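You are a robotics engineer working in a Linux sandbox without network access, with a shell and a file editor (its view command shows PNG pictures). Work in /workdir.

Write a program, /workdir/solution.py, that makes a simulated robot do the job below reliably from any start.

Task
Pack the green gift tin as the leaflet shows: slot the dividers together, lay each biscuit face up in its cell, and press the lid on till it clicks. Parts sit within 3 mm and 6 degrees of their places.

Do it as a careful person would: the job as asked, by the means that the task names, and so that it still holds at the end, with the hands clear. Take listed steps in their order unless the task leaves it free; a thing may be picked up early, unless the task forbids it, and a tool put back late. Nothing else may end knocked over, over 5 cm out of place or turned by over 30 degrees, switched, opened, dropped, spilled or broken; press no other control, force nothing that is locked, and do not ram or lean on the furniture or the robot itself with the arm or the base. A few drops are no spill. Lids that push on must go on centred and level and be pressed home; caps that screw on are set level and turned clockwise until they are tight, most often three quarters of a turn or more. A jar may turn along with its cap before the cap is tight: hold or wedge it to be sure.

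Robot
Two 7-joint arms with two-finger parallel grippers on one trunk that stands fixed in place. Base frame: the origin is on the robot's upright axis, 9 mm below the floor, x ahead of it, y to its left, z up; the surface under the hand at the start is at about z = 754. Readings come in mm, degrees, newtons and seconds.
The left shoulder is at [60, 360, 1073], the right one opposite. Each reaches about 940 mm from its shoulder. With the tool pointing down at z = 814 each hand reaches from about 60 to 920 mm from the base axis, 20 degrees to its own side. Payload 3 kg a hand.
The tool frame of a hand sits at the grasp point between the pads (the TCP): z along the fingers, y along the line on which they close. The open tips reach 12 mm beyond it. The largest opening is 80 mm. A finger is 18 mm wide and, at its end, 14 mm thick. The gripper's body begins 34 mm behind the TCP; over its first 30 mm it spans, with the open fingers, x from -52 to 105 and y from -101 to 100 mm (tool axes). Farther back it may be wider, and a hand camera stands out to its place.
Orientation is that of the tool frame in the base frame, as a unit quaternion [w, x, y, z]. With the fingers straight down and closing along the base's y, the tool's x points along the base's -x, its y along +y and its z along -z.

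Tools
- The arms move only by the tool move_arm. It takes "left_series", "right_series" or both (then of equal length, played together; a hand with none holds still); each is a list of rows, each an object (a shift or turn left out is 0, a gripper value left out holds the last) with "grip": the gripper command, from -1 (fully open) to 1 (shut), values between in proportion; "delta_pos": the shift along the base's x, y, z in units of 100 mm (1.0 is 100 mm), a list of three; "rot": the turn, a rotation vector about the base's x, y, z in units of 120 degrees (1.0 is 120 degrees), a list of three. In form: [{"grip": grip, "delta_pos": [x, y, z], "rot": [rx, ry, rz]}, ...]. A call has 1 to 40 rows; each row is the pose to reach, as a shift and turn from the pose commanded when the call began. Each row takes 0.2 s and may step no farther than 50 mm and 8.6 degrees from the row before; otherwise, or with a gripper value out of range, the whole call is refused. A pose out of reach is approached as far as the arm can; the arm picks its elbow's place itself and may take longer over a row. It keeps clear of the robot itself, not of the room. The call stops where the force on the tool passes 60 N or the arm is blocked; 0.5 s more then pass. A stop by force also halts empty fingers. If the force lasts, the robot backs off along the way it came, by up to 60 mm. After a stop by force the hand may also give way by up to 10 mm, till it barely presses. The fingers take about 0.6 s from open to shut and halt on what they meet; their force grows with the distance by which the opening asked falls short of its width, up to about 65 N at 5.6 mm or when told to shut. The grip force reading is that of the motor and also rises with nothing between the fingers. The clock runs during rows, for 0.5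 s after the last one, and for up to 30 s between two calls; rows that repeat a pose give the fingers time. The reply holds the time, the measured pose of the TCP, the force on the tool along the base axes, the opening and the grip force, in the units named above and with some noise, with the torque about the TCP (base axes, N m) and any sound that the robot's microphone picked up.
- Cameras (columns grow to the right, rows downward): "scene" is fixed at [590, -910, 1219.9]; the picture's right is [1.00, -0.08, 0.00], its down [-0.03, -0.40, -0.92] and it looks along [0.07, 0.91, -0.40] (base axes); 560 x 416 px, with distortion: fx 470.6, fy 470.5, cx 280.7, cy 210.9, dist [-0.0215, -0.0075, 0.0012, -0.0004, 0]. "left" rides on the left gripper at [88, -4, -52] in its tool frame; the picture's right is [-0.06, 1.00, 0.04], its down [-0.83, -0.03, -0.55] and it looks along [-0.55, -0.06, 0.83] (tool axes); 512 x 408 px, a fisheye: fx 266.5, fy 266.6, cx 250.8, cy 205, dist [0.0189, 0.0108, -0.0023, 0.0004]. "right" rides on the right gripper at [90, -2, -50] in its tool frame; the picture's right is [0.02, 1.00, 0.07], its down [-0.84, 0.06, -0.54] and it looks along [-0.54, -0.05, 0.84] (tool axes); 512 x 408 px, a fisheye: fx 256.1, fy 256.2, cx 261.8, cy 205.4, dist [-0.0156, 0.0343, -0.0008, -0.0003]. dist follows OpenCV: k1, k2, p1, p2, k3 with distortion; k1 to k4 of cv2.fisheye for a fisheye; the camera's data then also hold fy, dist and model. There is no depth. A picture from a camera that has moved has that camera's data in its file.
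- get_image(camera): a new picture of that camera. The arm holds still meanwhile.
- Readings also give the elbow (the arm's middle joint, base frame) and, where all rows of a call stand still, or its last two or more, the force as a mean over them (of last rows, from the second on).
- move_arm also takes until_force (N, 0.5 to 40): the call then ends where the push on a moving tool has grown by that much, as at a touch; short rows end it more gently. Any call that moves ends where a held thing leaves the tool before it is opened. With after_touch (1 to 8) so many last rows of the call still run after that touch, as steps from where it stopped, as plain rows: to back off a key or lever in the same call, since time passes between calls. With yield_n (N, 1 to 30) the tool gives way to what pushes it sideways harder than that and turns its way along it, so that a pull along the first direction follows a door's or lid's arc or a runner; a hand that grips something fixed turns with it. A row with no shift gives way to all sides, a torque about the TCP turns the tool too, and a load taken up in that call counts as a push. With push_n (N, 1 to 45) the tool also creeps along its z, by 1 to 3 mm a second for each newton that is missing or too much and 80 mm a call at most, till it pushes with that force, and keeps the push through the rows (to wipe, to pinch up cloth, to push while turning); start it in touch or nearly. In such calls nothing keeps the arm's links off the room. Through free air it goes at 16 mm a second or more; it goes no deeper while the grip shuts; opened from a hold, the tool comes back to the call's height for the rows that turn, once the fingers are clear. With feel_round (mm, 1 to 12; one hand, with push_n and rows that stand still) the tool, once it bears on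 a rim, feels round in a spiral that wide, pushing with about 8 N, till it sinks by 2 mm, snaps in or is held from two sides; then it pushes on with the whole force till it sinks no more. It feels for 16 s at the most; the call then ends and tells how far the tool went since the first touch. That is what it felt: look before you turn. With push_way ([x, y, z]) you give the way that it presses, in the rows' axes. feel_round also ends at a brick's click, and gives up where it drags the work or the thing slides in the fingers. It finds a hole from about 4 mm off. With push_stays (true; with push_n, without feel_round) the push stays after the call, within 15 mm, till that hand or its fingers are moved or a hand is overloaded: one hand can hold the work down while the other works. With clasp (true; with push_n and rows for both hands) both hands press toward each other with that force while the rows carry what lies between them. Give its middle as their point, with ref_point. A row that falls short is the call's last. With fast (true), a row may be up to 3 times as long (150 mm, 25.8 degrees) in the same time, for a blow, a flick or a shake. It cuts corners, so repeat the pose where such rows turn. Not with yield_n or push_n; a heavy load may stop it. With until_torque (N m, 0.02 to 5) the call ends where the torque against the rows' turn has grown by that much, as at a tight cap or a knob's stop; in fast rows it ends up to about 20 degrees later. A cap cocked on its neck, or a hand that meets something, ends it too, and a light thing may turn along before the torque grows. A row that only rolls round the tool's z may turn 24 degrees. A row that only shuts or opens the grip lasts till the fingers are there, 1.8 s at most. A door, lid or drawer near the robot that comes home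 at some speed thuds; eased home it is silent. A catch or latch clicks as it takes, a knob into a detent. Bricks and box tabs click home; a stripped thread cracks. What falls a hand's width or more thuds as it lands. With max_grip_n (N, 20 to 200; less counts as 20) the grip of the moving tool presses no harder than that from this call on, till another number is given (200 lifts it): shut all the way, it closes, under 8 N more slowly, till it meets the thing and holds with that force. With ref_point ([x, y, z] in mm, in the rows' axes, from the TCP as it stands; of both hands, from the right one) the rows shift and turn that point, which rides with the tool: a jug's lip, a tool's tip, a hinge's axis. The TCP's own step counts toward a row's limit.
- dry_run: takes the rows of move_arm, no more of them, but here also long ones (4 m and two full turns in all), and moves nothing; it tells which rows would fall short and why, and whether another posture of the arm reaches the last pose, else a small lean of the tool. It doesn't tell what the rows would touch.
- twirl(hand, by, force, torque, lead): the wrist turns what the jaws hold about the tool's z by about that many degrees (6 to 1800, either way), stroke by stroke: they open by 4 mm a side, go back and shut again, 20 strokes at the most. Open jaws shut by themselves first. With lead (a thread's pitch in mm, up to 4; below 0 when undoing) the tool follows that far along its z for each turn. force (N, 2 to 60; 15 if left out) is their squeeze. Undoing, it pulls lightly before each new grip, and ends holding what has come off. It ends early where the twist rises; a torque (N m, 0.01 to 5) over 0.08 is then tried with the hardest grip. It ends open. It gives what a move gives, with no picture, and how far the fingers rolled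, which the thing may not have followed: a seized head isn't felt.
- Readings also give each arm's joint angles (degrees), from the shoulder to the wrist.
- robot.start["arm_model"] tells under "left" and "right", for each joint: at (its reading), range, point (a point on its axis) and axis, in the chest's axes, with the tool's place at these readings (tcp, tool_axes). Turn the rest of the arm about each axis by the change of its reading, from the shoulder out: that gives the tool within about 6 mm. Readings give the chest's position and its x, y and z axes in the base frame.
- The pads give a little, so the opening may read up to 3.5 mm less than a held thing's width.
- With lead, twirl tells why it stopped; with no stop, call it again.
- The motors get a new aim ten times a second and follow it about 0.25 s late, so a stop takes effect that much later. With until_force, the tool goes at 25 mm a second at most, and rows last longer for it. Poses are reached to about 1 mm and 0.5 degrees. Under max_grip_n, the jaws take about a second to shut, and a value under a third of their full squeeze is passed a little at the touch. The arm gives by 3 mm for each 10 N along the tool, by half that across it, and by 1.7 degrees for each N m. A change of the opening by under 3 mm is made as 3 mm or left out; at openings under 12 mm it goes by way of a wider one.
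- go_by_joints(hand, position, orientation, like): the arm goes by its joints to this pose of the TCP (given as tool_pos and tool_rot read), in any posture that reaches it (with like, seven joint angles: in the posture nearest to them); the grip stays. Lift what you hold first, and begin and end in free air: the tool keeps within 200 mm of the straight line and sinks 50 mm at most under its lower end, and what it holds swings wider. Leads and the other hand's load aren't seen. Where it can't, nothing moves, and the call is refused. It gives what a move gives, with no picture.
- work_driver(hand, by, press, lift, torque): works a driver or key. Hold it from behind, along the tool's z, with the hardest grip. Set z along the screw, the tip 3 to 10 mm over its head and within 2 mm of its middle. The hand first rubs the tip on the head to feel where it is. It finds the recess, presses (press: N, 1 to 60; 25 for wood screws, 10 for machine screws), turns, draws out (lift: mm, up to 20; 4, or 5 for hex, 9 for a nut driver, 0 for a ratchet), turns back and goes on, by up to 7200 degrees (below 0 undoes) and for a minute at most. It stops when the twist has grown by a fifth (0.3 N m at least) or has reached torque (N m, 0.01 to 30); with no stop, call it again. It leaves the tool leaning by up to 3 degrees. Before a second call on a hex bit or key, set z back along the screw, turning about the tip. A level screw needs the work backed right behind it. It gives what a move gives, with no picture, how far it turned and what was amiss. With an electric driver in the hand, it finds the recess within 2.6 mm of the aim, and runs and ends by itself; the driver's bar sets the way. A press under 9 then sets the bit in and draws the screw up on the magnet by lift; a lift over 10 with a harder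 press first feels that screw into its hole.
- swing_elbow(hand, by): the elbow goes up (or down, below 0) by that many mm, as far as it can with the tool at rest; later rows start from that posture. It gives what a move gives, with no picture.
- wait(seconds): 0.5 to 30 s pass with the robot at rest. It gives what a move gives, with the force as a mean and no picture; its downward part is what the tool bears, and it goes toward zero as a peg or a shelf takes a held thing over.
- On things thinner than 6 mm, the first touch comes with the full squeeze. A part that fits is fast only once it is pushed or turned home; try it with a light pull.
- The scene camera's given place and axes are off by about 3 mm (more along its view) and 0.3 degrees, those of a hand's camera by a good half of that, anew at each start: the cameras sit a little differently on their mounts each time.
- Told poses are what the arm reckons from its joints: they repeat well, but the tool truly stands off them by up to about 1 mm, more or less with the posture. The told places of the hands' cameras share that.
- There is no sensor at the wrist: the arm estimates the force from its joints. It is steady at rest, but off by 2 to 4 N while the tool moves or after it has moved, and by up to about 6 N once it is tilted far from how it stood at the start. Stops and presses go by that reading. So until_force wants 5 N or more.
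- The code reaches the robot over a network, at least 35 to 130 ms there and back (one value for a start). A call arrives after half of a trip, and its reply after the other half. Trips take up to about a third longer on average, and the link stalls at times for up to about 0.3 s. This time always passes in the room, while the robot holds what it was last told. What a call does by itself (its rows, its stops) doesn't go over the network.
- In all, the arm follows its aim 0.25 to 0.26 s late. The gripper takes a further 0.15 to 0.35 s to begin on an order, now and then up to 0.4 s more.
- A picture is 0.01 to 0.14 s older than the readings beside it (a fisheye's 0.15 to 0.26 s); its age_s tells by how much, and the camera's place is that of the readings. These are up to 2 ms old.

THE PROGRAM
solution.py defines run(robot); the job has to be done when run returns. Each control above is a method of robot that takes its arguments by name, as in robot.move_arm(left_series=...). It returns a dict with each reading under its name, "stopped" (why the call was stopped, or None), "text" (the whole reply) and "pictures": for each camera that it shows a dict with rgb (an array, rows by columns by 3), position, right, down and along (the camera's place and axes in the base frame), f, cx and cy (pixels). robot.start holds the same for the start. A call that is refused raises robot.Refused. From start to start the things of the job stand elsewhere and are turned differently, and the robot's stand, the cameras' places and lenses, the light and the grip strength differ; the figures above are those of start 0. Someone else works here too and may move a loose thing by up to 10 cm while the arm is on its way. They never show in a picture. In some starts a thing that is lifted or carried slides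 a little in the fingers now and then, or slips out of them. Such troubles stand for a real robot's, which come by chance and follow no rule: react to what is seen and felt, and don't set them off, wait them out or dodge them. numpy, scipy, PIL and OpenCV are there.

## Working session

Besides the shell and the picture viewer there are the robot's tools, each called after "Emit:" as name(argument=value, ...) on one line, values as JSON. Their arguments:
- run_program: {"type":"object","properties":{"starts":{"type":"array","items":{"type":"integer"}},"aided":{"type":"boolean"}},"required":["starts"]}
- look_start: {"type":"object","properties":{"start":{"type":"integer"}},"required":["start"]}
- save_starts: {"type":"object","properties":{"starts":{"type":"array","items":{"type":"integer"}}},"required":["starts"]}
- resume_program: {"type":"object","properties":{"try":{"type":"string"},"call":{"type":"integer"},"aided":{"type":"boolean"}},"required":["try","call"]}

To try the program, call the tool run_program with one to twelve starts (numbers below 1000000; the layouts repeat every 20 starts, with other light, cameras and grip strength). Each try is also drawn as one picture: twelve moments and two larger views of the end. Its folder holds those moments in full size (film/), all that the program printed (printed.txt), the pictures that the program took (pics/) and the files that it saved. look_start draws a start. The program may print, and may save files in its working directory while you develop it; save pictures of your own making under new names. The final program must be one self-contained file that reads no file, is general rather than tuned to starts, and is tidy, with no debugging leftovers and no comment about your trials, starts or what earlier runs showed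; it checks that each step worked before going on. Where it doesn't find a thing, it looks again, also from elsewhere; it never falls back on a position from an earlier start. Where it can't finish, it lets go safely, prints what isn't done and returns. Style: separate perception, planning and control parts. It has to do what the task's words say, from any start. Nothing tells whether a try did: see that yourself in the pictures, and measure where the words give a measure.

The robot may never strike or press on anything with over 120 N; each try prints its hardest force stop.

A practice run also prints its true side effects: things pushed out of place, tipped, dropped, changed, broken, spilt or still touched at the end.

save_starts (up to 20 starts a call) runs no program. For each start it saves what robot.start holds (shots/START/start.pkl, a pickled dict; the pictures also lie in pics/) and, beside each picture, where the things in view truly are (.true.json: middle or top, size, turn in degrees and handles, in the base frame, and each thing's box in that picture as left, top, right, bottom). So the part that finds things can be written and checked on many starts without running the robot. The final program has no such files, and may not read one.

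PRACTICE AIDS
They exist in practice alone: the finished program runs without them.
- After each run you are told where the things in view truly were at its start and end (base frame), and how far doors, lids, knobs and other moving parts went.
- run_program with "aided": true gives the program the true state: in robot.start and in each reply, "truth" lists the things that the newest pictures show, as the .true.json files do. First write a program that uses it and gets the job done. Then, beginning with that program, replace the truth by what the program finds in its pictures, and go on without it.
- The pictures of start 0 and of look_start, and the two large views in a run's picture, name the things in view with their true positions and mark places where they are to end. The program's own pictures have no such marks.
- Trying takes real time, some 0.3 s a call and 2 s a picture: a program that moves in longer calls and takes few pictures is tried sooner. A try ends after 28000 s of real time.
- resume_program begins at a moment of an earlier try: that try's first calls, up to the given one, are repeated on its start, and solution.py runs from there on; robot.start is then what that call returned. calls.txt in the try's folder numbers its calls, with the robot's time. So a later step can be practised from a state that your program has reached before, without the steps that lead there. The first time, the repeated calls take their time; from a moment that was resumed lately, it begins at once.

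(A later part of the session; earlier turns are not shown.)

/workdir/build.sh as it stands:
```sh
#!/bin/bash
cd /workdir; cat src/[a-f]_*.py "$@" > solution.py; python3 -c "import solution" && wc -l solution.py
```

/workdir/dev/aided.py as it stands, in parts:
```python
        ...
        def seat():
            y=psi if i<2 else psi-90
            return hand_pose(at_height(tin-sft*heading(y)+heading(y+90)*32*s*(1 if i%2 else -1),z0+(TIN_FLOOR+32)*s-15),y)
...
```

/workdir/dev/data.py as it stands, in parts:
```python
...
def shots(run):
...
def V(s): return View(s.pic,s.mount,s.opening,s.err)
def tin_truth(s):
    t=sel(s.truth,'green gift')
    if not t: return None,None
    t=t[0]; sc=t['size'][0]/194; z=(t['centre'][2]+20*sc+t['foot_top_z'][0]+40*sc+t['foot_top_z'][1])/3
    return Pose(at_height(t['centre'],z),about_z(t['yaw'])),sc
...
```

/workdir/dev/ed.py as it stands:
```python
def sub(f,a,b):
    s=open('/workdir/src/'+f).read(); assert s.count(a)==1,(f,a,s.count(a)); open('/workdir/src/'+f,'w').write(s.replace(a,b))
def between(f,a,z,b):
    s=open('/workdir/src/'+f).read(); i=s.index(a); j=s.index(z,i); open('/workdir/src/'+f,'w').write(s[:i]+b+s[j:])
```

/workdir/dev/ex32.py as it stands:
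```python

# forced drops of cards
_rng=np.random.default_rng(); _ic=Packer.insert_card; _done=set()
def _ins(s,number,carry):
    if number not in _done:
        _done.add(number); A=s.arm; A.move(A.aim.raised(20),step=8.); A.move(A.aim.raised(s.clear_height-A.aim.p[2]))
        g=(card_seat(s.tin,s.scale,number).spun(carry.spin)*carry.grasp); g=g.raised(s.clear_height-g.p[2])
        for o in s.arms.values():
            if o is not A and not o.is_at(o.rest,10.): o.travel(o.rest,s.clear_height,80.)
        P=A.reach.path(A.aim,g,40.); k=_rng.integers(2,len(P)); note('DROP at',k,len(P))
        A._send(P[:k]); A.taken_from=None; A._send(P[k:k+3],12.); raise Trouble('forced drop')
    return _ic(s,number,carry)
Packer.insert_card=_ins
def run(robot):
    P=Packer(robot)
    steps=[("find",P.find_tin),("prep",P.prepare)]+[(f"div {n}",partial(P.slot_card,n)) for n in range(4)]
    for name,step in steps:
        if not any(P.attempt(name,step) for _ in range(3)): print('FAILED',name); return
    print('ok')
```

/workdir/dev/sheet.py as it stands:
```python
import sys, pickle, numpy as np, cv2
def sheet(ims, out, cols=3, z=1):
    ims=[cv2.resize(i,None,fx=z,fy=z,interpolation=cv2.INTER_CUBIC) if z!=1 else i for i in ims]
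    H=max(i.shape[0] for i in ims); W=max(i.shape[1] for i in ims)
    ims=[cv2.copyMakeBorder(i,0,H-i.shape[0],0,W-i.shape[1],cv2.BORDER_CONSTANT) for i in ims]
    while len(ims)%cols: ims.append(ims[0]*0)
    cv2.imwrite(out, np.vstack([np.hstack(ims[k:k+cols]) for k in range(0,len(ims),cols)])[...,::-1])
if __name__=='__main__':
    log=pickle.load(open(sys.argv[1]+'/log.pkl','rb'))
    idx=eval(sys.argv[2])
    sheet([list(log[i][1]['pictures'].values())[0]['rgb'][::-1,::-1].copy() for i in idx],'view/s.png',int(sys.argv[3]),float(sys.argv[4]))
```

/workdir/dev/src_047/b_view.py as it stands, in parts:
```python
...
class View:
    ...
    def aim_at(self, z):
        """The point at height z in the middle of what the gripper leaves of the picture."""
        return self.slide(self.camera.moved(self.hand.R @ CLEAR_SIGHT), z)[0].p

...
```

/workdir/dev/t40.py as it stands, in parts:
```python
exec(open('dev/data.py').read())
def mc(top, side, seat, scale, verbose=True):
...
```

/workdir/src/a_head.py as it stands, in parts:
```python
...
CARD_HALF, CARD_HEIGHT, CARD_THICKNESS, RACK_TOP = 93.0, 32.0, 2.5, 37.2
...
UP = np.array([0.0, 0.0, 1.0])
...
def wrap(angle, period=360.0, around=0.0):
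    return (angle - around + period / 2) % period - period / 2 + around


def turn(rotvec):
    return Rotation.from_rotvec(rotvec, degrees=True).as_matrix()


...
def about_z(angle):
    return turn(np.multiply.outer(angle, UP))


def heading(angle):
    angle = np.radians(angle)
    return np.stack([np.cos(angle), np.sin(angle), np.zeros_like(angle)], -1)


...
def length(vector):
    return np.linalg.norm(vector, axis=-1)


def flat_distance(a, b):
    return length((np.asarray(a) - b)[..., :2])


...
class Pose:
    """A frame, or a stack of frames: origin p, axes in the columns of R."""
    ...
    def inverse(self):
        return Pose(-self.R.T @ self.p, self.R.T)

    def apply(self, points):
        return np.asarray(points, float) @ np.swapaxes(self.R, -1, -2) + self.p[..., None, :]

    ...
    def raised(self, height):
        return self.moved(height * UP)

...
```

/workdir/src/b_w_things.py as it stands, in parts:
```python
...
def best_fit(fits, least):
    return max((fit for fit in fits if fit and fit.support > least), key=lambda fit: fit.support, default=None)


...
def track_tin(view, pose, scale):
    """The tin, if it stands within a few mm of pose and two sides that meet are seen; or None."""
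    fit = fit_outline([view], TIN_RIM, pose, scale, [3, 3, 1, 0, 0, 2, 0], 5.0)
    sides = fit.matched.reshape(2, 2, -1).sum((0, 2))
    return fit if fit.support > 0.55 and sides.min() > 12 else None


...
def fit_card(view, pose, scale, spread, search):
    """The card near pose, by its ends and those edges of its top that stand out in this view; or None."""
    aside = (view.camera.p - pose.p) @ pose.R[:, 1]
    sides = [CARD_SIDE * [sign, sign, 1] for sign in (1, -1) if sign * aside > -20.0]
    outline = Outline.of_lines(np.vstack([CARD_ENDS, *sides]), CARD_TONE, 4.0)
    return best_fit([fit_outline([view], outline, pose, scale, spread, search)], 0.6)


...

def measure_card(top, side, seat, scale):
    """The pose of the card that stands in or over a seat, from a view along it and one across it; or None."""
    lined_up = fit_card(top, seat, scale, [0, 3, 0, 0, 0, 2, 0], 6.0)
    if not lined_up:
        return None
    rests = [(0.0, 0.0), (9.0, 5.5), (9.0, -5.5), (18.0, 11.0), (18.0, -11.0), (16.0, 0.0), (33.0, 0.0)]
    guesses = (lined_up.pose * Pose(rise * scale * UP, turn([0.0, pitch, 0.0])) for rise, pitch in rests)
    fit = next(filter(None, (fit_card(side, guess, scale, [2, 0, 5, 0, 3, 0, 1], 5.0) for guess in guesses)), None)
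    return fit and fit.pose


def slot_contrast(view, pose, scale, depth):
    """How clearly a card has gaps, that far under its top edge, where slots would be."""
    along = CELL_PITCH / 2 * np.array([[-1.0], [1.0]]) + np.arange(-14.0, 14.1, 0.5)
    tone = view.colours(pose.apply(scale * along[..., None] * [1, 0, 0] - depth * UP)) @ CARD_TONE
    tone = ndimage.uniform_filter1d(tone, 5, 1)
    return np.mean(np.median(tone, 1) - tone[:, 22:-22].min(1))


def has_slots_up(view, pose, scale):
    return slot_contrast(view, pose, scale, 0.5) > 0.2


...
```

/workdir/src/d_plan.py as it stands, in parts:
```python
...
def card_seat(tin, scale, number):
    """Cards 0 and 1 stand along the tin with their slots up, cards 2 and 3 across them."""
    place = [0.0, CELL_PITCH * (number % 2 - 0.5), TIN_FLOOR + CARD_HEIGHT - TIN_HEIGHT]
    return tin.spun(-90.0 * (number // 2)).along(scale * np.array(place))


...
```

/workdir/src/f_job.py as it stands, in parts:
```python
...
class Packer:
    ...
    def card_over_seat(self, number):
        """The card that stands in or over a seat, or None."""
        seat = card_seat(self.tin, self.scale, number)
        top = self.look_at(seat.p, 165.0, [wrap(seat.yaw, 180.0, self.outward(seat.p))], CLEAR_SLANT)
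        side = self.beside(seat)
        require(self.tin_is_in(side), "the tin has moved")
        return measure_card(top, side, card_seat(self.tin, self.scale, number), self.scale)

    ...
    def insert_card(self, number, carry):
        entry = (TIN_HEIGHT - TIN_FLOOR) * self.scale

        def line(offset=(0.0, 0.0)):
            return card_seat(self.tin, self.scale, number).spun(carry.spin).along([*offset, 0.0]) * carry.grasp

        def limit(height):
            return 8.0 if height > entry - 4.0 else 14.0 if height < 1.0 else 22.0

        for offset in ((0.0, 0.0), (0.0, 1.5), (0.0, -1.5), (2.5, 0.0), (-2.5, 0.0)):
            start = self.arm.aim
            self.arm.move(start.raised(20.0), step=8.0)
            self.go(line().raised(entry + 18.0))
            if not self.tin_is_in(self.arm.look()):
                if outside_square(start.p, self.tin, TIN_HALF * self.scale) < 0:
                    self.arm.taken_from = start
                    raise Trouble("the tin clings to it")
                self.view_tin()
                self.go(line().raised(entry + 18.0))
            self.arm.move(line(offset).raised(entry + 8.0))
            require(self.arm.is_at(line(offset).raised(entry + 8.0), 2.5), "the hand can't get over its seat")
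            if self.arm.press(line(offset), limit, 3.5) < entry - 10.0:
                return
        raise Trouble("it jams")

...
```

```bash
cd /workdir && python3 - <<'E'
exec(open('dev/ed.py').read())
print(open('dev/ed.py').read())
between('b_w_things.py' if False else 'src/b_w_things.py','def measure_card(','def slot_contrast(','''def measure_card(top, side, seat, scale):
    """The pose of the card that stands in, over or beside a seat, from a view along it and one across it; or None."""
    def ends_moved(pose, axis, amounts):
        return [pose * Pose(axis * (a + b) / 2, turn(np.cross([1, 0, 0], axis) * np.degrees((a - b) / 2 / CARD_HALF)))
                for a, b in product(amounts, repeat=2)]

    def line_up(pose):
        return fit_card(top, pose, scale, [0, 3, 0, 0, 0, 2, 0], 6.0)

    rough = best_fit(map(line_up, ends_moved(seat.raised(10.0), heading(90.0), np.arange(-24.0, 25.0, 8.0))), 0.6)
    lines = [line_up(pose) for pose in ends_moved(rough.pose, UP, (-10.0, 7.0, 24.0))] if rough else []
    fit = best_fit([fit_card(side, line.pose, scale, [2, 0, 5, 0, 3, 0, 1], 5.0) for line in lines if line], 0.6)
    fit = fit and line_up(fit.pose)
    return fit and fit.pose


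''')
E
sed -n 150,175p src/b_w_things.py
cat > dev/t41.py <<'E'
exec(open('dev/data.py').read())
import time
new=measure_card
src=open('dev/src_047/b_w_things.py').read(); exec(src[src.index('def measure_card('):src.index('def has_slots_up')]); old=measure_card
for r in sys.argv[1:]:
    S=shots(r); tin=None; n=0
    for k,s in enumerate(S):
        if 'look_at<card_over_seat' in s.stack:
            b,c=V(s),V(S[k+1]); T,sc=tin_truth(s); T=Pose(T.p,about_z(wrap(T.yaw,90,tin.yaw if tin else 0))); tin=track_tin(c,T,sc).pose
            n=min(range(4),key=lambda n:flat_distance(card_seat(tin,sc,n).p,b.aim_at(tin.p[2]-4))); seat=card_seat(tin,sc,n)
            t=time.time(); o=[f(b,c,seat,sc) for f in (old,new)]
            print(r,s.i,n,*[x and (seat.inverse()*x).apply([[93,0,0],[-93,0,0]]).ravel()-[93,0,0,-93,0,0] for x in o],'%.1f'%(time.time()-t))
E
ls runs | grep -E '^04[79]' | xargs -P8 -n1 python3 dev/t41.py 2>&1 | sort
```

```text
def sub(f,a,b):
    s=open('/workdir/src/'+f).read(); assert s.count(a)==1,(f,a,s.count(a)); open('/workdir/src/'+f,'w').write(s.replace(a,b))
def between(f,a,z,b):
    s=open('/workdir/src/'+f).read(); i=s.index(a); j=s.index(z,i); open('/workdir/src/'+f,'w').write(s[:i]+b+s[j:])

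    return best_fit([fit for fit in fits if fit and fit.matched[:6].sum() > 4 and 0.99 < fit.scale / scale < 1.03], 0.7)


def measure_card(top, side, seat, scale):
    """The pose of the card that stands in or over a seat, from a view along it and one across it; or None."""
    lined_up = fit_card(top, seat, scale, [0, 3, 0, 0, 0, 2, 0], 6.0)
    if not lined_up:
        return None
    rests = [(0.0, 0.0), (9.0, 5.5), (9.0, -5.5), (18.0, 11.0), (18.0, -11.0), (16.0, 0.0), (33.0, 0.0)]
    guesses = (lined_up.pose * Pose(rise * scale * UP, turn([0.0, pitch, 0.0])) for rise, pitch in rests)
    fit = next(filter(None, (fit_card(side, guess, scale, [2, 0, 5, 0, 3, 0, 1], 5.0) for guess in guesses)), None)
    return fit and fit.pose


def slot_contrast(view, pose, scale, depth):
    """How clearly a card has gaps, that far under its top edge, where slots would be."""
    along = CELL_PITCH / 2 * np.array([[-1.0], [1.0]]) + np.arange(-14.0, 14.1, 0.5)
    tone = view.colours(pose.apply(scale * along[..., None] * [1, 0, 0] - depth * UP)) @ CARD_TONE
    tone = ndimage.uniform_filter1d(tone, 5, 1)
    return np.mean(np.median(tone, 1) - tone[:, 22:-22].min(1))


def has_slots_up(view, pose, scale):
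    return slot_contrast(view, pose, scale, 0.5) > 0.2


047_start404 210 1 None None 0.1
047_start404 329 1 None None 0.0
047_start404 72 0 [ 0.11 -0.15 -1.64  0.12 -0.25 -0.56] [ 0.11 -0.15 -1.64  0.12 -0.25 -0.56] 0.2
047_start404 89 1 None None 0.1
047_start410 119 1 [-0.32 -0.29 -0.32 -0.32  0.01 -0.12] [-0.32 -0.29 -0.32 -0.32  0.01 -0.12] 0.2
047_start410 154 2 [ 0.1  -0.44  0.74  0.1  -0.34  0.7 ] [ 0.1  -0.44  0.74  0.1  -0.34  0.7 ] 0.2
047_start410 189 3 [ 0.02 -0.38  0.57  0.02 -0.49  0.85] [ 0.02 -0.38  0.57  0.02 -0.49  0.85] 0.1
047_start410 84 0 [-0.3  -0.06 -0.62 -0.3   0.03 -0.17] [-0.3  -0.06 -0.62 -0.3   0.03 -0.17] 0.2
047_start413 136 2 [-0.09  0.73 -0.76 -0.09  1.   -1.33] [-0.09  0.73 -0.76 -0.09  1.   -1.33] 0.2
047_start413 175 3 [ 0.17  0.69 -1.08  0.17  0.87 -0.98] [ 0.17  0.69 -1.08  0.17  0.87 -0.98] 0.2
047_start413 60 0 [0.16 0.49 0.16 0.16 0.74 0.61] [0.16 0.49 0.16 0.16 0.74 0.61] 0.1
047_start413 97 1 [ 0.06 -0.05  0.19  0.06  0.7   0.85] [ 0.06 -0.05  0.19  0.06  0.7   0.85] 0.3
047_start414 132 2 [-0.05  0.21  0.2  -0.05 -0.1  -0.09] [-0.05  0.21  0.2  -0.05 -0.1  -0.09] 0.2
047_start414 167 3 [-0.15  0.26  0.48 -0.15 -0.39 -0.02] [-0.15  0.26  0.48 -0.15 -0.39 -0.02] 0.2
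047_start414 62 0 [ 0.24  0.91 -0.02  0.24  0.45  1.26] [ 0.24  0.91 -0.02  0.24  0.45  1.26] 0.2
047_start414 97 1 [ 0.41  0.47 -0.42  0.41  0.09  0.81] [ 0.41  0.47 -0.42  0.41  0.09  0.81] 0.2
047_start424 104 1 [ 0.13 -0.75 -1.67  0.13 -0.43 -0.19] [ 0.13 -0.75 -1.67  0.13 -0.43 -0.19] 0.0
047_start424 139 2 [-0.32  0.28 -0.14 -0.32 -0.03 -0.41] [-0.32  0.28 -0.14 -0.32 -0.03 -0.41] 0.0
047_start424 180 3 [-0.23  0.35 -0.04 -0.23  0.08 -0.17] [-0.23  0.35 -0.04 -0.23  0.08 -0.17] 0.1
047_start424 71 0 [ 0.11  0.05 -1.69  0.12 -0.45 -0.56] [ 0.11  0.05 -1.69  0.12 -0.45 -0.56] 0.0
047_start429 132 2 [0.06 0.63 0.42 0.06 0.02 0.06] [0.06 0.63 0.42 0.06 0.02 0.06] 0.1
047_start429 172 3 [ 0.16  0.36  0.32  0.16 -0.01  0.1 ] [ 0.16  0.36  0.32  0.16 -0.01  0.1 ] 0.1
047_start429 58 0 [ 0.34 -1.13 -2.49  0.35 -1.76 -1.26] [ 0.34 -1.13 -2.49  0.35 -1.76 -1.26] 0.2
047_start429 94 1 [ 0.13 -1.18 -2.48  0.14 -1.29 -1.46] [ 0.13 -1.18 -2.48  0.14 -1.29 -1.46] 0.2
047_start430 108 1 [-0.13 -0.02 -0.45 -0.12 -0.31  0.03] [-0.13 -0.02 -0.45 -0.12 -0.31  0.03] 0.0
047_start430 144 2 [ 0.07  0.97 -0.8   0.07  0.47 -0.82] [ 0.07  0.97 -0.8   0.07  0.47 -0.82] 0.0
047_start430 180 3 [ 0.02  0.59 -0.4   0.02  0.4  -0.58] [ 0.02  0.59 -0.4   0.02  0.4  -0.58] 0.1
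047_start430 71 0 [-0.24  0.66  0.15 -0.24  0.25  1.08] [-0.24  0.66  0.15 -0.24  0.25  1.08] 0.0
047_start437 107 1 [0.04 0.61 0.53 0.04 0.12 0.73] [0.04 0.61 0.53 0.04 0.12 0.73] 0.2
047_start437 145 2 [-0.18 -0.14  0.45 -0.18  0.26 -0.35] [-0.18 -0.14  0.45 -0.18  0.26 -0.35] 0.1
047_start437 183 3 [ 0.03  0.11 -0.34  0.03 -0.33  0.4 ] [ 0.03  0.11 -0.34  0.03 -0.33  0.4 ] 0.1
047_start437 70 0 [0.02 1.5  0.25 0.02 1.02 1.12] [0.02 1.5  0.25 0.02 1.02 1.12] 0.2
049_start406 116 1 None None 0.0
049_start406 163 1 [ 0.05 -0.44  1.21  0.05 -1.16  0.83] [ 0.05 -0.44  1.21  0.05 -1.16  0.83] 0.0
049_start406 188 2 None None 0.0
049_start406 301 2 [ 2.07  2.97 24.04  2.07  3.09 24.75] [ 2.07  2.97 24.04  2.07  3.09 24.75] 0.1
049_start406 309 2 [ 2.62  3.64 22.92  2.62  3.98 22.85] [ 2.62  3.64 22.92  2.62  3.98 22.85] 0.1
049_start406 44 0 None None 0.0
049_start406 92 0 [-0.11  0.33 -0.12 -0.11 -0.06 -0.11] [-0.11  0.33 -0.12 -0.11 -0.06 -0.11] 0.0
049_start424 140 0 [ 0.14 -0.26  0.87  0.14 -0.3   1.28] [ 0.14 -0.26  0.87  0.14 -0.3   1.28] 0.0
049_start424 161 1 None None 0.0
049_start424 303 1 None None 0.0
049_start424 55 0 None None 0.0Traceback (most recent call last):
  File "<stdin>", line 3, in <module>
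  File "<string>", line 4, in between
FileNotFoundError: [Errno 2] No such file or directory: '/workdir/src/src/b_w_things.py'
```

```bash
cd /workdir && python3 - <<'E'
exec(open('dev/ed.py').read())
between('b_w_things.py','def measure_card(','def slot_contrast(','''def measure_card(top, side, seat, scale):
    """The pose of the card that stands in, over or beside a seat, from a view along it and one across it; or None."""
    def ends_moved(pose, axis, amounts):
        return [pose * Pose(axis * (a + b) / 2, turn(np.cross([1, 0, 0], axis) * np.degrees((a - b) / 2 / CARD_HALF)))
                for a, b in product(amounts, repeat=2)]

    def line_up(pose):
        return fit_card(top, pose, scale, [0, 3, 0, 0, 0, 2, 0], 6.0)

    rough = best_fit(map(line_up, ends_moved(seat.raised(10.0), heading(90.0), np.arange(-24.0, 25.0, 8.0))), 0.6)
    lines = [line_up(pose) for pose in ends_moved(rough.pose, UP, (-10.0, 7.0, 24.0))] if rough else []
    fit = best_fit([fit_card(side, line.pose, scale, [2, 0, 5, 0, 3, 0, 1], 5.0) for line in lines if line], 0.6)
    return fit and fit.pose


''')
E
ls runs | grep -E '^04[79]' | OMP_NUM_THREADS=1 xargs -P8 -n1 python3 dev/t41.py 2>&1 | sort | cut -c10-
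```

```text
404 210 1 None None 2.8
404 329 1 None [ 1.37 42.51 65.72  8.51 13.34 23.85] 3.0
404 72 0 [ 0.11 -0.15 -1.64  0.12 -0.25 -0.56] [ 0.07 -0.15 -1.61  0.07 -0.26 -0.61] 2.6
404 89 1 None [-20.83  38.97  59.73 -12.22   7.69  13.36] 3.4
410 119 1 [-0.32 -0.29 -0.32 -0.32  0.01 -0.12] [-0.39 -0.29 -0.29 -0.39  0.01 -0.15] 2.6
410 154 2 [ 0.1  -0.44  0.74  0.1  -0.34  0.7 ] [ 0.06 -0.44  0.74  0.06 -0.34  0.68] 2.7
410 189 3 [ 0.02 -0.38  0.57  0.02 -0.49  0.85] [ 0.02 -0.37  0.56  0.02 -0.49  0.85] 2.6
410 84 0 [-0.3  -0.06 -0.62 -0.3   0.03 -0.17] [-0.35 -0.06 -0.6  -0.35  0.03 -0.19] 2.6
413 136 2 [-0.09  0.73 -0.76 -0.09  1.   -1.33] [-0.14  0.71 -0.71 -0.13  1.   -1.35] 3.0
413 175 3 [ 0.17  0.69 -1.08  0.17  0.87 -0.98] [ 0.14  0.7  -1.08  0.14  0.88 -1.01] 2.9
413 60 0 [0.16 0.49 0.16 0.16 0.74 0.61] [0.13 0.5  0.18 0.13 0.74 0.59] 2.6
413 97 1 [ 0.06 -0.05  0.19  0.06  0.7   0.85] [-0.   -0.04  0.23 -0.    0.69  0.8 ] 2.6
414 132 2 [-0.05  0.21  0.2  -0.05 -0.1  -0.09] [-0.09  0.17  0.26 -0.09 -0.11 -0.05] 3.2
414 167 3 [-0.15  0.26  0.48 -0.15 -0.39 -0.02] [-0.16  0.26  0.48 -0.16 -0.39 -0.03] 3.2
414 62 0 [ 0.24  0.91 -0.02  0.24  0.45  1.26] [ 0.22  0.91 -0.02  0.23  0.45  1.27] 2.6
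414 97 1 [ 0.41  0.47 -0.42  0.41  0.09  0.81] [ 0.36  0.48 -0.39  0.36  0.08  0.77] 2.6
424 104 1 [ 0.13 -0.75 -1.67  0.13 -0.43 -0.19] [ 0.12 -0.75 -1.68  0.13 -0.43 -0.18] 2.8
424 139 2 [-0.32  0.28 -0.14 -0.32 -0.03 -0.41] [-0.36  0.29 -0.13 -0.36 -0.03 -0.43] 3.0
424 180 3 [-0.23  0.35 -0.04 -0.23  0.08 -0.17] [-0.13  0.44 -0.18 -0.13  0.08 -0.17] 2.9
424 71 0 [ 0.11  0.05 -1.69  0.12 -0.45 -0.56] [ 0.08  0.05 -1.66  0.08 -0.46 -0.58] 2.7
429 132 2 [0.06 0.63 0.42 0.06 0.02 0.06] [0.08 0.62 0.43 0.08 0.02 0.08] 2.9
429 172 3 [ 0.16  0.36  0.32  0.16 -0.01  0.1 ] [ 0.21  0.38  0.27  0.21 -0.02  0.14] 2.8
429 58 0 [ 0.34 -1.13 -2.49  0.35 -1.76 -1.26] [ 0.32 -1.13 -2.48  0.33 -1.76 -1.28] 2.5
429 94 1 [ 0.13 -1.18 -2.48  0.14 -1.29 -1.46] [ 0.13 -1.18 -2.47  0.13 -1.29 -1.47] 2.6
430 108 1 [-0.13 -0.02 -0.45 -0.12 -0.31  0.03] [-0.15 -0.05 -0.48 -0.14 -0.28  0.05] 2.5
430 144 2 [ 0.07  0.97 -0.8   0.07  0.47 -0.82] [ 0.01  0.96 -0.76  0.01  0.49 -0.87] 3.0
430 180 3 [ 0.02  0.59 -0.4   0.02  0.4  -0.58] [ 0.02  0.6  -0.4   0.02  0.38 -0.56] 2.9
430 71 0 [-0.24  0.66  0.15 -0.24  0.25  1.08] [-0.16  0.69  0.22 -0.15  0.42  1.4 ] 2.6
437 107 1 [0.04 0.61 0.53 0.04 0.12 0.73] [0.01 0.61 0.55 0.01 0.12 0.72] 2.6
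437 145 2 [-0.18 -0.14  0.45 -0.18  0.26 -0.35] [-0.15 -0.14  0.43 -0.14  0.26 -0.34] 3.1
437 183 3 [ 0.03  0.11 -0.34  0.03 -0.33  0.4 ] [ 0.03  0.12 -0.35  0.03 -0.33  0.4 ] 3.2
437 70 0 [0.02 1.5  0.25 0.02 1.02 1.12] [-0.02  1.51  0.28 -0.02  1.01  1.1 ] 2.6
406 116 1 None [ -2.84  -4.97 -16.93   7.21  51.74   3.6 ] 0.8
406 163 1 [ 0.05 -0.44  1.21  0.05 -1.16  0.83] [-0.01 -0.45  1.25 -0.01 -1.16  0.78] 0.6
406 188 2 None [-3.72 -6.63 33.42 -3.12 -3.17 18.92] 0.8
406 301 2 [ 2.07  2.97 24.04  2.07  3.09 24.75] [ 0.16  2.85 24.2   0.16  3.21 24.5 ] 0.7
406 309 2 [ 2.62  3.64 22.92  2.62  3.98 22.85] [-1.64  3.65 22.88 -1.64  3.3  23.99] 0.9
406 44 0 None None 0.4
406 92 0 [-0.11  0.33 -0.12 -0.11 -0.06 -0.11] [-0.2   0.32 -0.08 -0.2  -0.04 -0.18] 0.6
424 140 0 [ 0.14 -0.26  0.87  0.14 -0.3   1.28] [ 0.2  -0.25  0.84  0.2  -0.31  1.31] 0.6
424 161 1 None [ 0.21 14.71 14.88  0.29  9.45 15.66] 0.7
424 303 1 None [ 0.32 14.72 14.89  0.4   9.48 15.53] 0.7
424 55 0 None None 0.4
```

```bash
cd /workdir && python3 - <<'E'
exec(open('dev/ed.py').read())
sub('f_job.py',"((0.0, 0.0), (0.0, 1.5), (0.0, -1.5), (2.5, 0.0), (-2.5, 0.0))","((0.0, 0.0), (2.5, 0.0), (-2.5, 0.0), (0.0, 1.5), (0.0, -1.5))")
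sub('f_job.py','"""The card that stands in or over a seat, or None."""','"""The card that stands in, over or beside a seat, or None."""')
E
./build.sh dev/ex32.py dev/rec.py
```

```text
1660 solution.py
```

Emit:
run_program(starts=[501,503,508,511], aided=true)

```text
start 501: the program ran to its end; ended at 392 s after 181 calls; force stops 0; side effects: none; picture: runs/050_start501/film.png
truly, at the start (base frame, mm): green gift tin middle [636.0, -17.0, 759.0], turned -159.0 degrees; card divider middle [487.0, 231.0, 760.0], turned 93.0 degrees; card divider middle [518.0, 232.0, 760.0], turned 93.0 degrees; card divider middle [549.0, 234.0, 760.0], turned 93.0 degrees; card divider middle [580.0, 235.0, 760.0], turned 93.0 degrees; chocolate sandwich biscuit middle [531.0, -271.0, 751.0], turned -85.0 degrees; chocolate sandwich biscuit middle [564.0, -320.0, 751.0], turned 46.0 degrees; chocolate sandwich biscuit middle [657.0, -439.0, 751.0], turned 155.0 degrees; chocolate sandwich biscuit middle [705.0, -318.0, 751.0], turned -138.0 degrees; apricot sandwich biscuit middle [550.0, -422.0, 751.0], turned 74.0 degrees; apricot sandwich biscuit middle [723.0, -417.0, 751.0], turned 160.0 degrees; apricot sandwich biscuit middle [615.0, -341.0, 751.0], turned 23.0 degrees; apricot sandwich biscuit middle [713.0, -236.0, 751.0], turned 29.0 degrees; raspberry sandwich biscuit middle [615.0, -240.0, 751.0], turned -102.0 degrees; gift tin lid middle [705.0, 242.0, 770.0], turned 93.0 degrees; small baking tray middle [638.0, -324.0, 746.0], turned -80.0 degrees
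truly, at the end (base frame, mm): green gift tin middle [641.0, -34.0, 759.0], turned -157.0 degrees; card divider middle [652.0, -61.0, 759.0], turned 22.0 degrees; card divider middle [530.0, 154.0, 754.0], turned 118.0 degrees; card divider middle [549.0, 234.0, 760.0], turned 93.0 degrees; card divider middle [580.0, 235.0, 760.0], turned 93.0 degrees; chocolate sandwich biscuit middle [531.0, -271.0, 751.0], turned -85.0 degrees; chocolate sandwich biscuit middle [564.0, -320.0, 751.0], turned 46.0 degrees; chocolate sandwich biscuit middle [657.0, -439.0, 751.0], turned 155.0 degrees; chocolate sandwich biscuit middle [705.0, -318.0, 751.0], turned -138.0 degrees; apricot sandwich biscuit middle [550.0, -422.0, 751.0], turned 74.0 degrees; apricot sandwich biscuit middle [723.0, -417.0, 751.0], turned 160.0 degrees; apricot sandwich biscuit middle [615.0, -341.0, 751.0], turned 23.0 degrees; apricot sandwich biscuit middle [713.0, -236.0, 751.0], turned 29.0 degrees; raspberry sandwich biscuit middle [615.0, -240.0, 751.0], turned -102.0 degrees; gift tin lid middle [705.0, 241.0, 770.0], turned 93.0 degrees; small baking tray middle [638.0, -324.0, 746.0], turned -80.0 degrees
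Could not div 0: forced drop.
Could not div 1: forced drop.
Could not div 1: the fingers find no room beside it.
Could not div 1: the fingers find no room beside it.
FAILED div 1

start 503: the program ran to its end; ended at 1511 s after 860 calls; force stops 0; side effects: none; picture: runs/050_start503/film.png
truly, at the start (base frame, mm): green gift tin middle [664.0, -46.0, 772.0], turned 29.0 degrees; card divider middle [535.0, 230.0, 773.0], turned 103.0 degrees; card divider middle [567.0, 237.0, 773.0], turned 103.0 degrees; card divider middle [600.0, 245.0, 773.0], turned 103.0 degrees; card divider middle [632.0, 252.0, 773.0], turned 103.0 degrees; chocolate sandwich biscuit middle [564.0, -243.0, 764.0], turned -26.0 degrees; chocolate sandwich biscuit middle [539.0, -306.0, 764.0], turned 117.0 degrees; chocolate sandwich biscuit middle [608.0, -432.0, 764.0], turned 171.0 degrees; chocolate sandwich biscuit middle [678.0, -338.0, 764.0], turned 104.0 degrees; apricot sandwich biscuit middle [497.0, -395.0, 763.0], turned -179.0 degrees; apricot sandwich biscuit middle [643.0, -255.0, 763.0], turned 174.0 degrees; apricot sandwich biscuit middle [604.0, -353.0, 763.0], turned 100.0 degrees; apricot sandwich biscuit middle [679.0, -447.0, 763.0], turned 94.0 degrees; raspberry sandwich biscuit middle [709.0, -282.0, 763.0], turned -153.0 degrees; gift tin lid middle [815.0, 361.0, 780.0], turned -50.0 degrees; divider board middle [690.0, 265.0, 759.0], turned -77.0 degrees
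truly, at the end (base frame, mm): green gift tin middle [663.0, -48.0, 772.0], turned 28.0 degrees; card divider middle [647.0, -20.0, 772.0], turned 28.0 degrees; card divider middle [678.0, -76.0, 772.0], turned -151.0 degrees; card divider middle [611.0, 178.0, 782.0], turned 106.0 degrees; card divider middle [635.0, -63.0, 772.0], turned 118.0 degrees; chocolate sandwich biscuit middle [564.0, -243.0, 764.0], turned -26.0 degrees; chocolate sandwich biscuit middle [539.0, -306.0, 764.0], turned 117.0 degrees; chocolate sandwich biscuit middle [608.0, -432.0, 764.0], turned 171.0 degrees; chocolate sandwich biscuit middle [678.0, -338.0, 764.0], turned 104.0 degrees; apricot sandwich biscuit middle [497.0, -395.0, 763.0], turned -179.0 degrees; apricot sandwich biscuit middle [643.0, -255.0, 763.0], turned 174.0 degrees; apricot sandwich biscuit middle [604.0, -353.0, 763.0], turned 100.0 degrees; apricot sandwich biscuit middle [679.0, -447.0, 763.0], turned 94.0 degrees; raspberry sandwich biscuit middle [709.0, -282.0, 763.0], turned -153.0 degrees; gift tin lid middle [819.0, 361.0, 780.0], turned -49.0 degrees; small baking tray middle [615.0, -336.0, 758.0], turned -98.0 degrees
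Could not div 0: forced drop.
Could not div 1: none is to be seen standing the right way up.
Could not div 1: forced drop.
Could not div 2: forced drop.
Could not div 3: none is to be seen standing the right way up.
Could not div 3: none is to be seen standing the right way up.
Could not div 3: none is to be seen standing the right way up.
FAILED div 3

start 508: the program ran to its end; ended at 535 s after 330 calls; force stops 0; side effects: none; picture: runs/050_start508/film.png
truly, at the start (base frame, mm): green gift tin middle [674.0, 2.0, 761.0], turned -165.0 degrees; card divider middle [463.0, 302.0, 762.0], turned 100.0 degrees; card divider middle [495.0, 308.0, 762.0], turned 100.0 degrees; card divider middle [526.0, 313.0, 762.0], turned 100.0 degrees; card divider middle [557.0, 318.0, 762.0], turned 100.0 degrees; chocolate sandwich biscuit middle [517.0, -213.0, 754.0], turned -165.0 degrees; chocolate sandwich biscuit middle [549.0, -318.0, 754.0], turned -107.0 degrees; chocolate sandwich biscuit middle [662.0, -360.0, 754.0], turned 113.0 degrees; chocolate sandwich biscuit middle [735.0, -293.0, 754.0], turned -25.0 degrees; apricot sandwich biscuit middle [546.0, -374.0, 753.0], turned 98.0 degrees; apricot sandwich biscuit middle [627.0, -227.0, 753.0], turned -168.0 degrees; apricot sandwich biscuit middle [643.0, -291.0, 753.0], turned 108.0 degrees; apricot sandwich biscuit middle [724.0, -210.0, 753.0], turned 167.0 degrees; raspberry sandwich biscuit middle [734.0, -382.0, 753.0], turned -57.0 degrees; gift tin lid middle [719.0, 442.0, 769.0], turned -87.0 degrees; small baking tray middle [637.0, -284.0, 748.0], turned -82.0 degrees
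truly, at the end (base frame, mm): green gift tin middle [674.0, 2.0, 761.0], turned -165.0 degrees; card divider middle [529.0, 204.0, 757.0], turned 100.0 degrees; card divider middle [493.0, 307.0, 762.0], turned 100.0 degrees; card divider middle [527.0, 313.0, 762.0], turned 100.0 degrees; card divider middle [557.0, 318.0, 762.0], turned 100.0 degrees; chocolate sandwich biscuit middle [517.0, -213.0, 754.0], turned -165.0 degrees; chocolate sandwich biscuit middle [549.0, -318.0, 754.0], turned -107.0 degrees; chocolate sandwich biscuit middle [662.0, -360.0, 754.0], turned 113.0 degrees; chocolate sandwich biscuit middle [735.0, -293.0, 754.0], turned -25.0 degrees; apricot sandwich biscuit middle [546.0, -374.0, 753.0], turned 98.0 degrees; apricot sandwich biscuit middle [627.0, -227.0, 753.0], turned -168.0 degrees; apricot sandwich biscuit middle [643.0, -291.0, 753.0], turned 108.0 degrees; apricot sandwich biscuit middle [724.0, -210.0, 753.0], turned 167.0 degrees; raspberry sandwich biscuit middle [734.0, -382.0, 753.0], turned -57.0 degrees; gift tin lid middle [719.0, 442.0, 769.0], turned -87.0 degrees; small baking tray middle [637.0, -284.0, 748.0], turned -82.0 degrees
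Could not div 0: forced drop.
Could not div 0: none is to be seen standing the right way up.
Could not div 0: none is to be seen standing the right way up.
FAILED div 0

start 511: the program ran to its end; ended at 381 s after 168 calls; force stops 0; side effects: none; picture: runs/050_start511/film.png
truly, at the start (base frame, mm): green gift tin middle [661.0, 91.0, 762.0], turned -100.0 degrees; card divider middle [521.0, 350.0, 763.0], turned 97.0 degrees; card divider middle [553.0, 354.0, 763.0], turned 97.0 degrees; card divider middle [586.0, 359.0, 763.0], turned 97.0 degrees; card divider middle [618.0, 363.0, 763.0], turned 97.0 degrees; chocolate sandwich biscuit middle [661.0, -267.0, 754.0], turned 33.0 degrees; chocolate sandwich biscuit middle [774.0, -314.0, 754.0], turned -121.0 degrees; chocolate sandwich biscuit middle [683.0, -368.0, 754.0], turned -74.0 degrees; chocolate sandwich biscuit middle [753.0, -188.0, 754.0], turned -4.0 degrees; apricot sandwich biscuit middle [772.0, -246.0, 754.0], turned -168.0 degrees; apricot sandwich biscuit middle [693.0, -173.0, 754.0], turned -160.0 degrees; apricot sandwich biscuit middle [595.0, -170.0, 754.0], turned -6.0 degrees; apricot sandwich biscuit middle [610.0, -350.0, 754.0], turned -26.0 degrees; raspberry sandwich biscuit middle [588.0, -294.0, 754.0], turned -87.0 degrees; gift tin lid middle [825.0, 455.0, 770.0], turned -174.0 degrees; small baking tray middle [680.0, -264.0, 748.0], turned -88.0 degrees
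truly, at the end (base frame, mm): green gift tin middle [662.0, 89.0, 762.0], turned -100.0 degrees; card divider middle [656.0, 58.0, 762.0], turned 170.0 degrees; card divider middle [623.0, 239.0, 779.0], turned 144.0 degrees; card divider middle [587.0, 359.0, 763.0], turned 97.0 degrees; card divider middle [618.0, 363.0, 763.0], turned 97.0 degrees; chocolate sandwich biscuit middle [661.0, -267.0, 754.0], turned 33.0 degrees; chocolate sandwich biscuit middle [774.0, -314.0, 754.0], turned -121.0 degrees; chocolate sandwich biscuit middle [683.0, -368.0, 754.0], turned -74.0 degrees; chocolate sandwich biscuit middle [753.0, -188.0, 754.0], turned -4.0 degrees; apricot sandwich biscuit middle [772.0, -246.0, 754.0], turned -168.0 degrees; apricot sandwich biscuit middle [693.0, -173.0, 754.0], turned -160.0 degrees; apricot sandwich biscuit middle [595.0, -170.0, 754.0], turned -6.0 degrees; apricot sandwich biscuit middle [610.0, -350.0, 754.0], turned -26.0 degrees; raspberry sandwich biscuit middle [588.0, -294.0, 754.0], turned -87.0 degrees; gift tin lid middle [825.0, 455.0, 770.0], turned -174.0 degrees; divider board middle [675.0, 370.0, 749.0], turned -83.0 degrees
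Could not div 0: forced drop.
Could not div 1: forced drop.
Could not div 1: the fingers find no room beside it.
Could not div 1: the fingers find no room beside it.
FAILED div 1
```

```bash
cd /workdir && for r in 501 503 508 511; do echo == $r; grep -E "FALLEN|STEP|lower stand|seated|clamp" runs/050_start$r/notes.txt | cut -c1-270; done; python3 - <<'E'
exec(open('dev/data.py').read())
ims=[]
for r,p in ((501,[530,154,754]),(503,[611,178,782]),(508,[529,204,757]),(511,[623,239,779])):
    S=[s for s in shots(f'050_start{r}') if 'find_fallen' in s.stack and s.truth and any(length(np.array(t['centre'])-p)<4 for t in s.truth)]
    S.sort(key=lambda s:flat_distance(V(s).aim_at(p[2]),np.array(p))+100*('two_sides' not in s.stack))
    print(r,[s.i for s in S[:3]]); ims.append(S[0].pic['rgb'][::-1,::-1].copy())
sheet(ims,'view/stray2.png',2,1.4)
E
```

```text
== 501
[20] STEP find True t 44.9
[27] STEP prep True t 60.3
[34] clamp left 1.9 lean 0.11
[39] STEP div 0 False t 80.5
[46] seated False None
[57] FALLEN [551.59 120.48 777.4 ] -34.77 5.35 [([553.0, 121.0, 777.0], 145.0, [773.0, 781.0]), ([519.0, 233.0, 760.0], 93.0, [745.0, 775.0]), ([549.0, 234.0, 760.0], 93.0, [745.0, 775.0]), ([580.0, 235.0, 760.0], 93.0, [745.0, 775.0])]
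[59] lower stand_up left [-0.29  0.61 -0.09] [ 0.31 -0.29  0.81] 0.25
[60] clamp left 29.2 lean 5.38
[66] clamp right 2.2 lean 45.48
[97] seated True [ 92.91   0.71  -2.19 -93.08   1.53  -1.5 ]
[97] STEP div 0 True t 193.5
[108] clamp left 1.9 lean 0.36
[113] STEP div 1 False t 223.5
[120] seated False None
[130] FALLEN [645.19 -59.63 733.82] -158.83 30.94 [([646.0, -46.0, 759.0], 21.0, [744.0, 774.0]), ([530.0, 154.0, 754.0], 118.0, [753.0, 755.0]), ([549.0, 234.0, 760.0], 93.0, [745.0, 775.0]), ([580.0, 235.0, 760.0], 93.0, [745.0, 775.0])]
[133] lower stand_up right [ 0.07  0.18 -0.03] [ 0.77 -0.42 44.57] 0.16
[137] lower stand_up left [-0.43  0.18 -0.13] [ 0.27 -0.42 43.87] -0.07
[141] lower stand_up right [-0.34  0.94  0.03] [ 0.26  1.24 42.13] -0.24
[146] lower stand_up left [ 1.06 -0.56  1.23] [ 0.76 -0.96 42.43] -0.1
[147] STEP div 1 False t 307.4
[155] seated False None
[162] FALLEN [648.74 -64.72 731.42] -157.64 30.61 [([649.0, -50.0, 759.0], 22.0, [744.0, 774.0]), ([530.0, 154.0, 754.0], 118.0, [753.0, 755.0]), ([549.0, 234.0, 760.0], 93.0, [745.0, 775.0]), ([580.0, 235.0, 760.0], 93.0, [745.0, 775.0])]
[166] lower stand_up right [1.39 0.1  2.5 ] [ 0.59 -0.4  47.  ] 0.01
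[170] lower stand_up right [0.16 0.25 0.47] [ 0.16  0.25 44.87] -0.07
[174] lower stand_up right [-0.41  0.36  0.09] [ 0.69  0.26 43.39] -0.19
[180] lower stand_up left [-1.11 -0.1   0.4 ] [ 0.29 -1.1  37.1 ] 0.08
[181] STEP div 1 False t 391.5
== 503
[20] STEP find True t 43.2
[27] STEP prep True t 58.0
[34] clamp left 1.8 lean 0.16
[39] STEP div 0 False t 78.1
[46] seated False None
[61] FALLEN None [([570.0, 169.0, 781.0], 124.0, [765.0, 797.0]), ([568.0, 238.0, 773.0], 103.0, [756.0, 789.0]), ([600.0, 245.0, 773.0], 103.0, [757.0, 789.0]), ([632.0, 252.0, 773.0], 103.0, [757.0, 789.0])]
[70] clamp left 1.8 lean 0.16
[98] seated True [ 9.292e+01  3.000e-01 -5.400e-01 -9.308e+01 -4.000e-01 -3.000e-02]
[98] STEP div 0 True t 187.8
[226] STEP div 1 False t 368.1
[232] seated False None
[244] FALLEN [581.2  176.19 766.66] -57.56 2.46 [([581.0, 176.0, 767.0], 123.0, [766.0, 768.0]), ([679.0, -76.0, 772.0], -151.0, [756.0, 788.0]), ([603.0, 245.0, 773.0], 102.0, [756.0, 789.0]), ([635.0, 252.0, 773.0], 102.0, [757.0, 789.0])]
[246] lower stand_up left [-0.27  0.54 -0.19] [0.13 0.14 6.01] 0.08
[250] lower stand_up right [-0.35 -0.55 -0.01] [0.05 0.45 3.99] 0.18
[251] clamp right 31.2 lean 2.73
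[257] clamp left 2.1 lean 45.82
[266] STEP div 1 False t 467.7
[274] seated False None
[286] FALLEN [581.52 -26.33 783.08] -185.0 16.51 [([582.0, -27.0, 783.0], 173.0, [755.0, 811.0]), ([679.0, -76.0, 772.0], -151.0, [756.0, 788.0]), ([603.0, 245.0, 773.0], 102.0, [756.0, 789.0]), ([635.0, 252.0, 773.0], 102.0, [757.0, 789.0])]
[288] lower stand_up left [-0.57  0.33  0.21] [-0.97  0.33 -0.79] 0.11
[289] clamp left 31.5 lean 16.51
[295] clamp right 1.8 lean 45.01
[328] seated True [ 9.291e+01  7.000e-02 -5.000e-01 -9.309e+01 -9.000e-02 -3.600e-01]
[328] STEP div 1 True t 595.4
[339] clamp left 1.8 lean 0.16
[344] STEP div 2 False t 624.7
[351] seated False None
[403] FALLEN None [([648.0, -19.0, 772.0], 29.0, [756.0, 788.0]), ([678.0, -75.0, 772.0], -151.0, [756.0, 788.0]), ([611.0, 178.0, 782.0], 106.0, [766.0, 798.0]), ([638.0, 253.0, 773.0], 102.0, [757.0, 789.0])]
[418] clamp left 1.8 lean 0.16
[446] seated True [ 93.07   0.55  -0.91 -92.93   1.04  -0.74]
[446] STEP div 2 True t 820.6
[554] STEP div 3 False t 975.6
[560] seated False None
[606] FALLEN None [([647.0, -20.0, 772.0], 28.0, [756.0, 788.0]), ([678.0, -76.0, 772.0], -151.0, [756.0, 788.0]), ([611.0, 178.0, 782.0], 106.0, [766.0, 798.0]), ([635.0, -63.0, 772.0], 118.0, [756.0, 788.0])]
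[710] STEP div 3 False t 1250.7
[716] seated False None
[760] FALLEN None [([647.0, -20.0, 772.0], 28.0, [756.0, 788.0]), ([678.0, -76.0, 772.0], -151.0, [756.0, 788.0]), ([611.0, 178.0, 782.0], 106.0, [766.0, 798.0]), ([635.0, -63.0, 772.0], 118.0, [756.0, 788.0])]
[860] STEP div 3 False t 1511.0
== 508
[20] STEP find True t 46.0
[37] STEP prep True t 79.2
[44] clamp left 1.8 lean 0.16
[49] STEP div 0 False t 99.0
[55] seated False None
[81] FALLEN None [([529.0, 204.0, 757.0], 100.0, [751.0, 763.0]), ([493.0, 307.0, 762.0], 100.0, [747.0, 778.0]), ([527.0, 313.0, 762.0], 100.0, [747.0, 778.0]), ([557.0, 318.0, 762.0], 100.0, [747.0, 778.0])]
[186] STEP div 0 False t 308.6
[193] seated False None
[221] FALLEN None [([529.0, 204.0, 757.0], 100.0, [751.0, 763.0]), ([493.0, 307.0, 762.0], 100.0, [747.0, 778.0]), ([527.0, 313.0, 762.0], 100.0, [747.0, 778.0]), ([557.0, 318.0, 762.0], 100.0, [747.0, 778.0])]
[330] STEP div 0 False t 534.6
== 511
[20] STEP find True t 42.8
[27] STEP prep True t 58.7
[34] clamp left 1.7 lean 0.16
[39] STEP div 0 False t 79.0
[45] seated False [ 8.565e+01 -5.000e-02  1.710e+00 -8.278e+01  6.108e+01  5.160e+01]
[51] FALLEN [629.64 106.93 768.67] -208.44 12.98 [([629.0, 106.0, 769.0], 151.0, [746.0, 791.0]), ([553.0, 354.0, 763.0], 97.0, [747.0, 778.0]), ([586.0, 359.0, 763.0], 97.0, [747.0, 778.0]), ([618.0, 363.0, 763.0], 97.0, [747.0, 778.0])]
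[54] lower stand_up right [-0.05  0.06 -0.27] [-0.35  0.16  0.33] 0.12
[55] clamp right 30.9 lean 3.8
[61] clamp left 2.1 lean 44.63
[94] seated True [ 9.302e+01  4.200e-01  7.000e-02 -9.298e+01  2.600e-01  5.800e-01]
[94] STEP div 0 True t 192.2
[103] clamp left 1.7 lean 0.11
[108] STEP div 1 False t 217.5
[114] seated False None
[120] FALLEN [623.6  238.9  779.39] -32.66 31.06 [([656.0, 58.0, 762.0], 170.0, [746.0, 778.0]), ([624.0, 238.0, 780.0], 142.0, [755.0, 804.0]), ([587.0, 359.0, 763.0], 97.0, [747.0, 779.0]), ([618.0, 363.0, 763.0], 97.0, [747.0, 778.0])]
[122] lower stand_up left [ 0.05 -0.8   0.33] [ 0.15 -0.5  11.23] 0.13
[126] lower stand_up right [-0.55  0.7   0.03] [ 0.05  0.3  11.23] -0.03
[130] lower stand_up left [-0.19 -0.72  0.36] [-0.49 -0.22  8.86] 0.1
[134] lower stand_up right [-0.09 -0.12 -0.54] [-0.19  0.18  8.96] 0.2
[135] STEP div 1 False t 290.6
[142] seated False None
[152] FALLEN [623.04 238.9  779.2 ] -32.22 30.1 [([656.0, 58.0, 762.0], 170.0, [746.0, 778.0]), ([623.0, 238.0, 779.0], 143.0, [755.0, 803.0]), ([587.0, 359.0, 763.0], 97.0, [747.0, 779.0]), ([618.0, 363.0, 763.0], 97.0, [747.0, 778.0])]
[154] lower stand_up left [-0.22 -0.47  0.15] [-0.12 -0.27 10.85] -0.34
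[159] lower stand_up right [ 0.08 -0.17 -0.65] [ 0.28 -0.67 10.25] -0.6
[163] lower stand_up left [-0.49 -0.43 -0.34] [-0.49 -0.23  8.06] -0.38
[167] lower stand_up right [-0.89  0.07 -0.44] [-0.59  0.47  8.26] 0.54
[168] STEP div 1 False t 380.7
501 [158, 124, 127]
503 [362, 372, 374]
508 [59, 200, 215]
511 [150, 152, 120]
```

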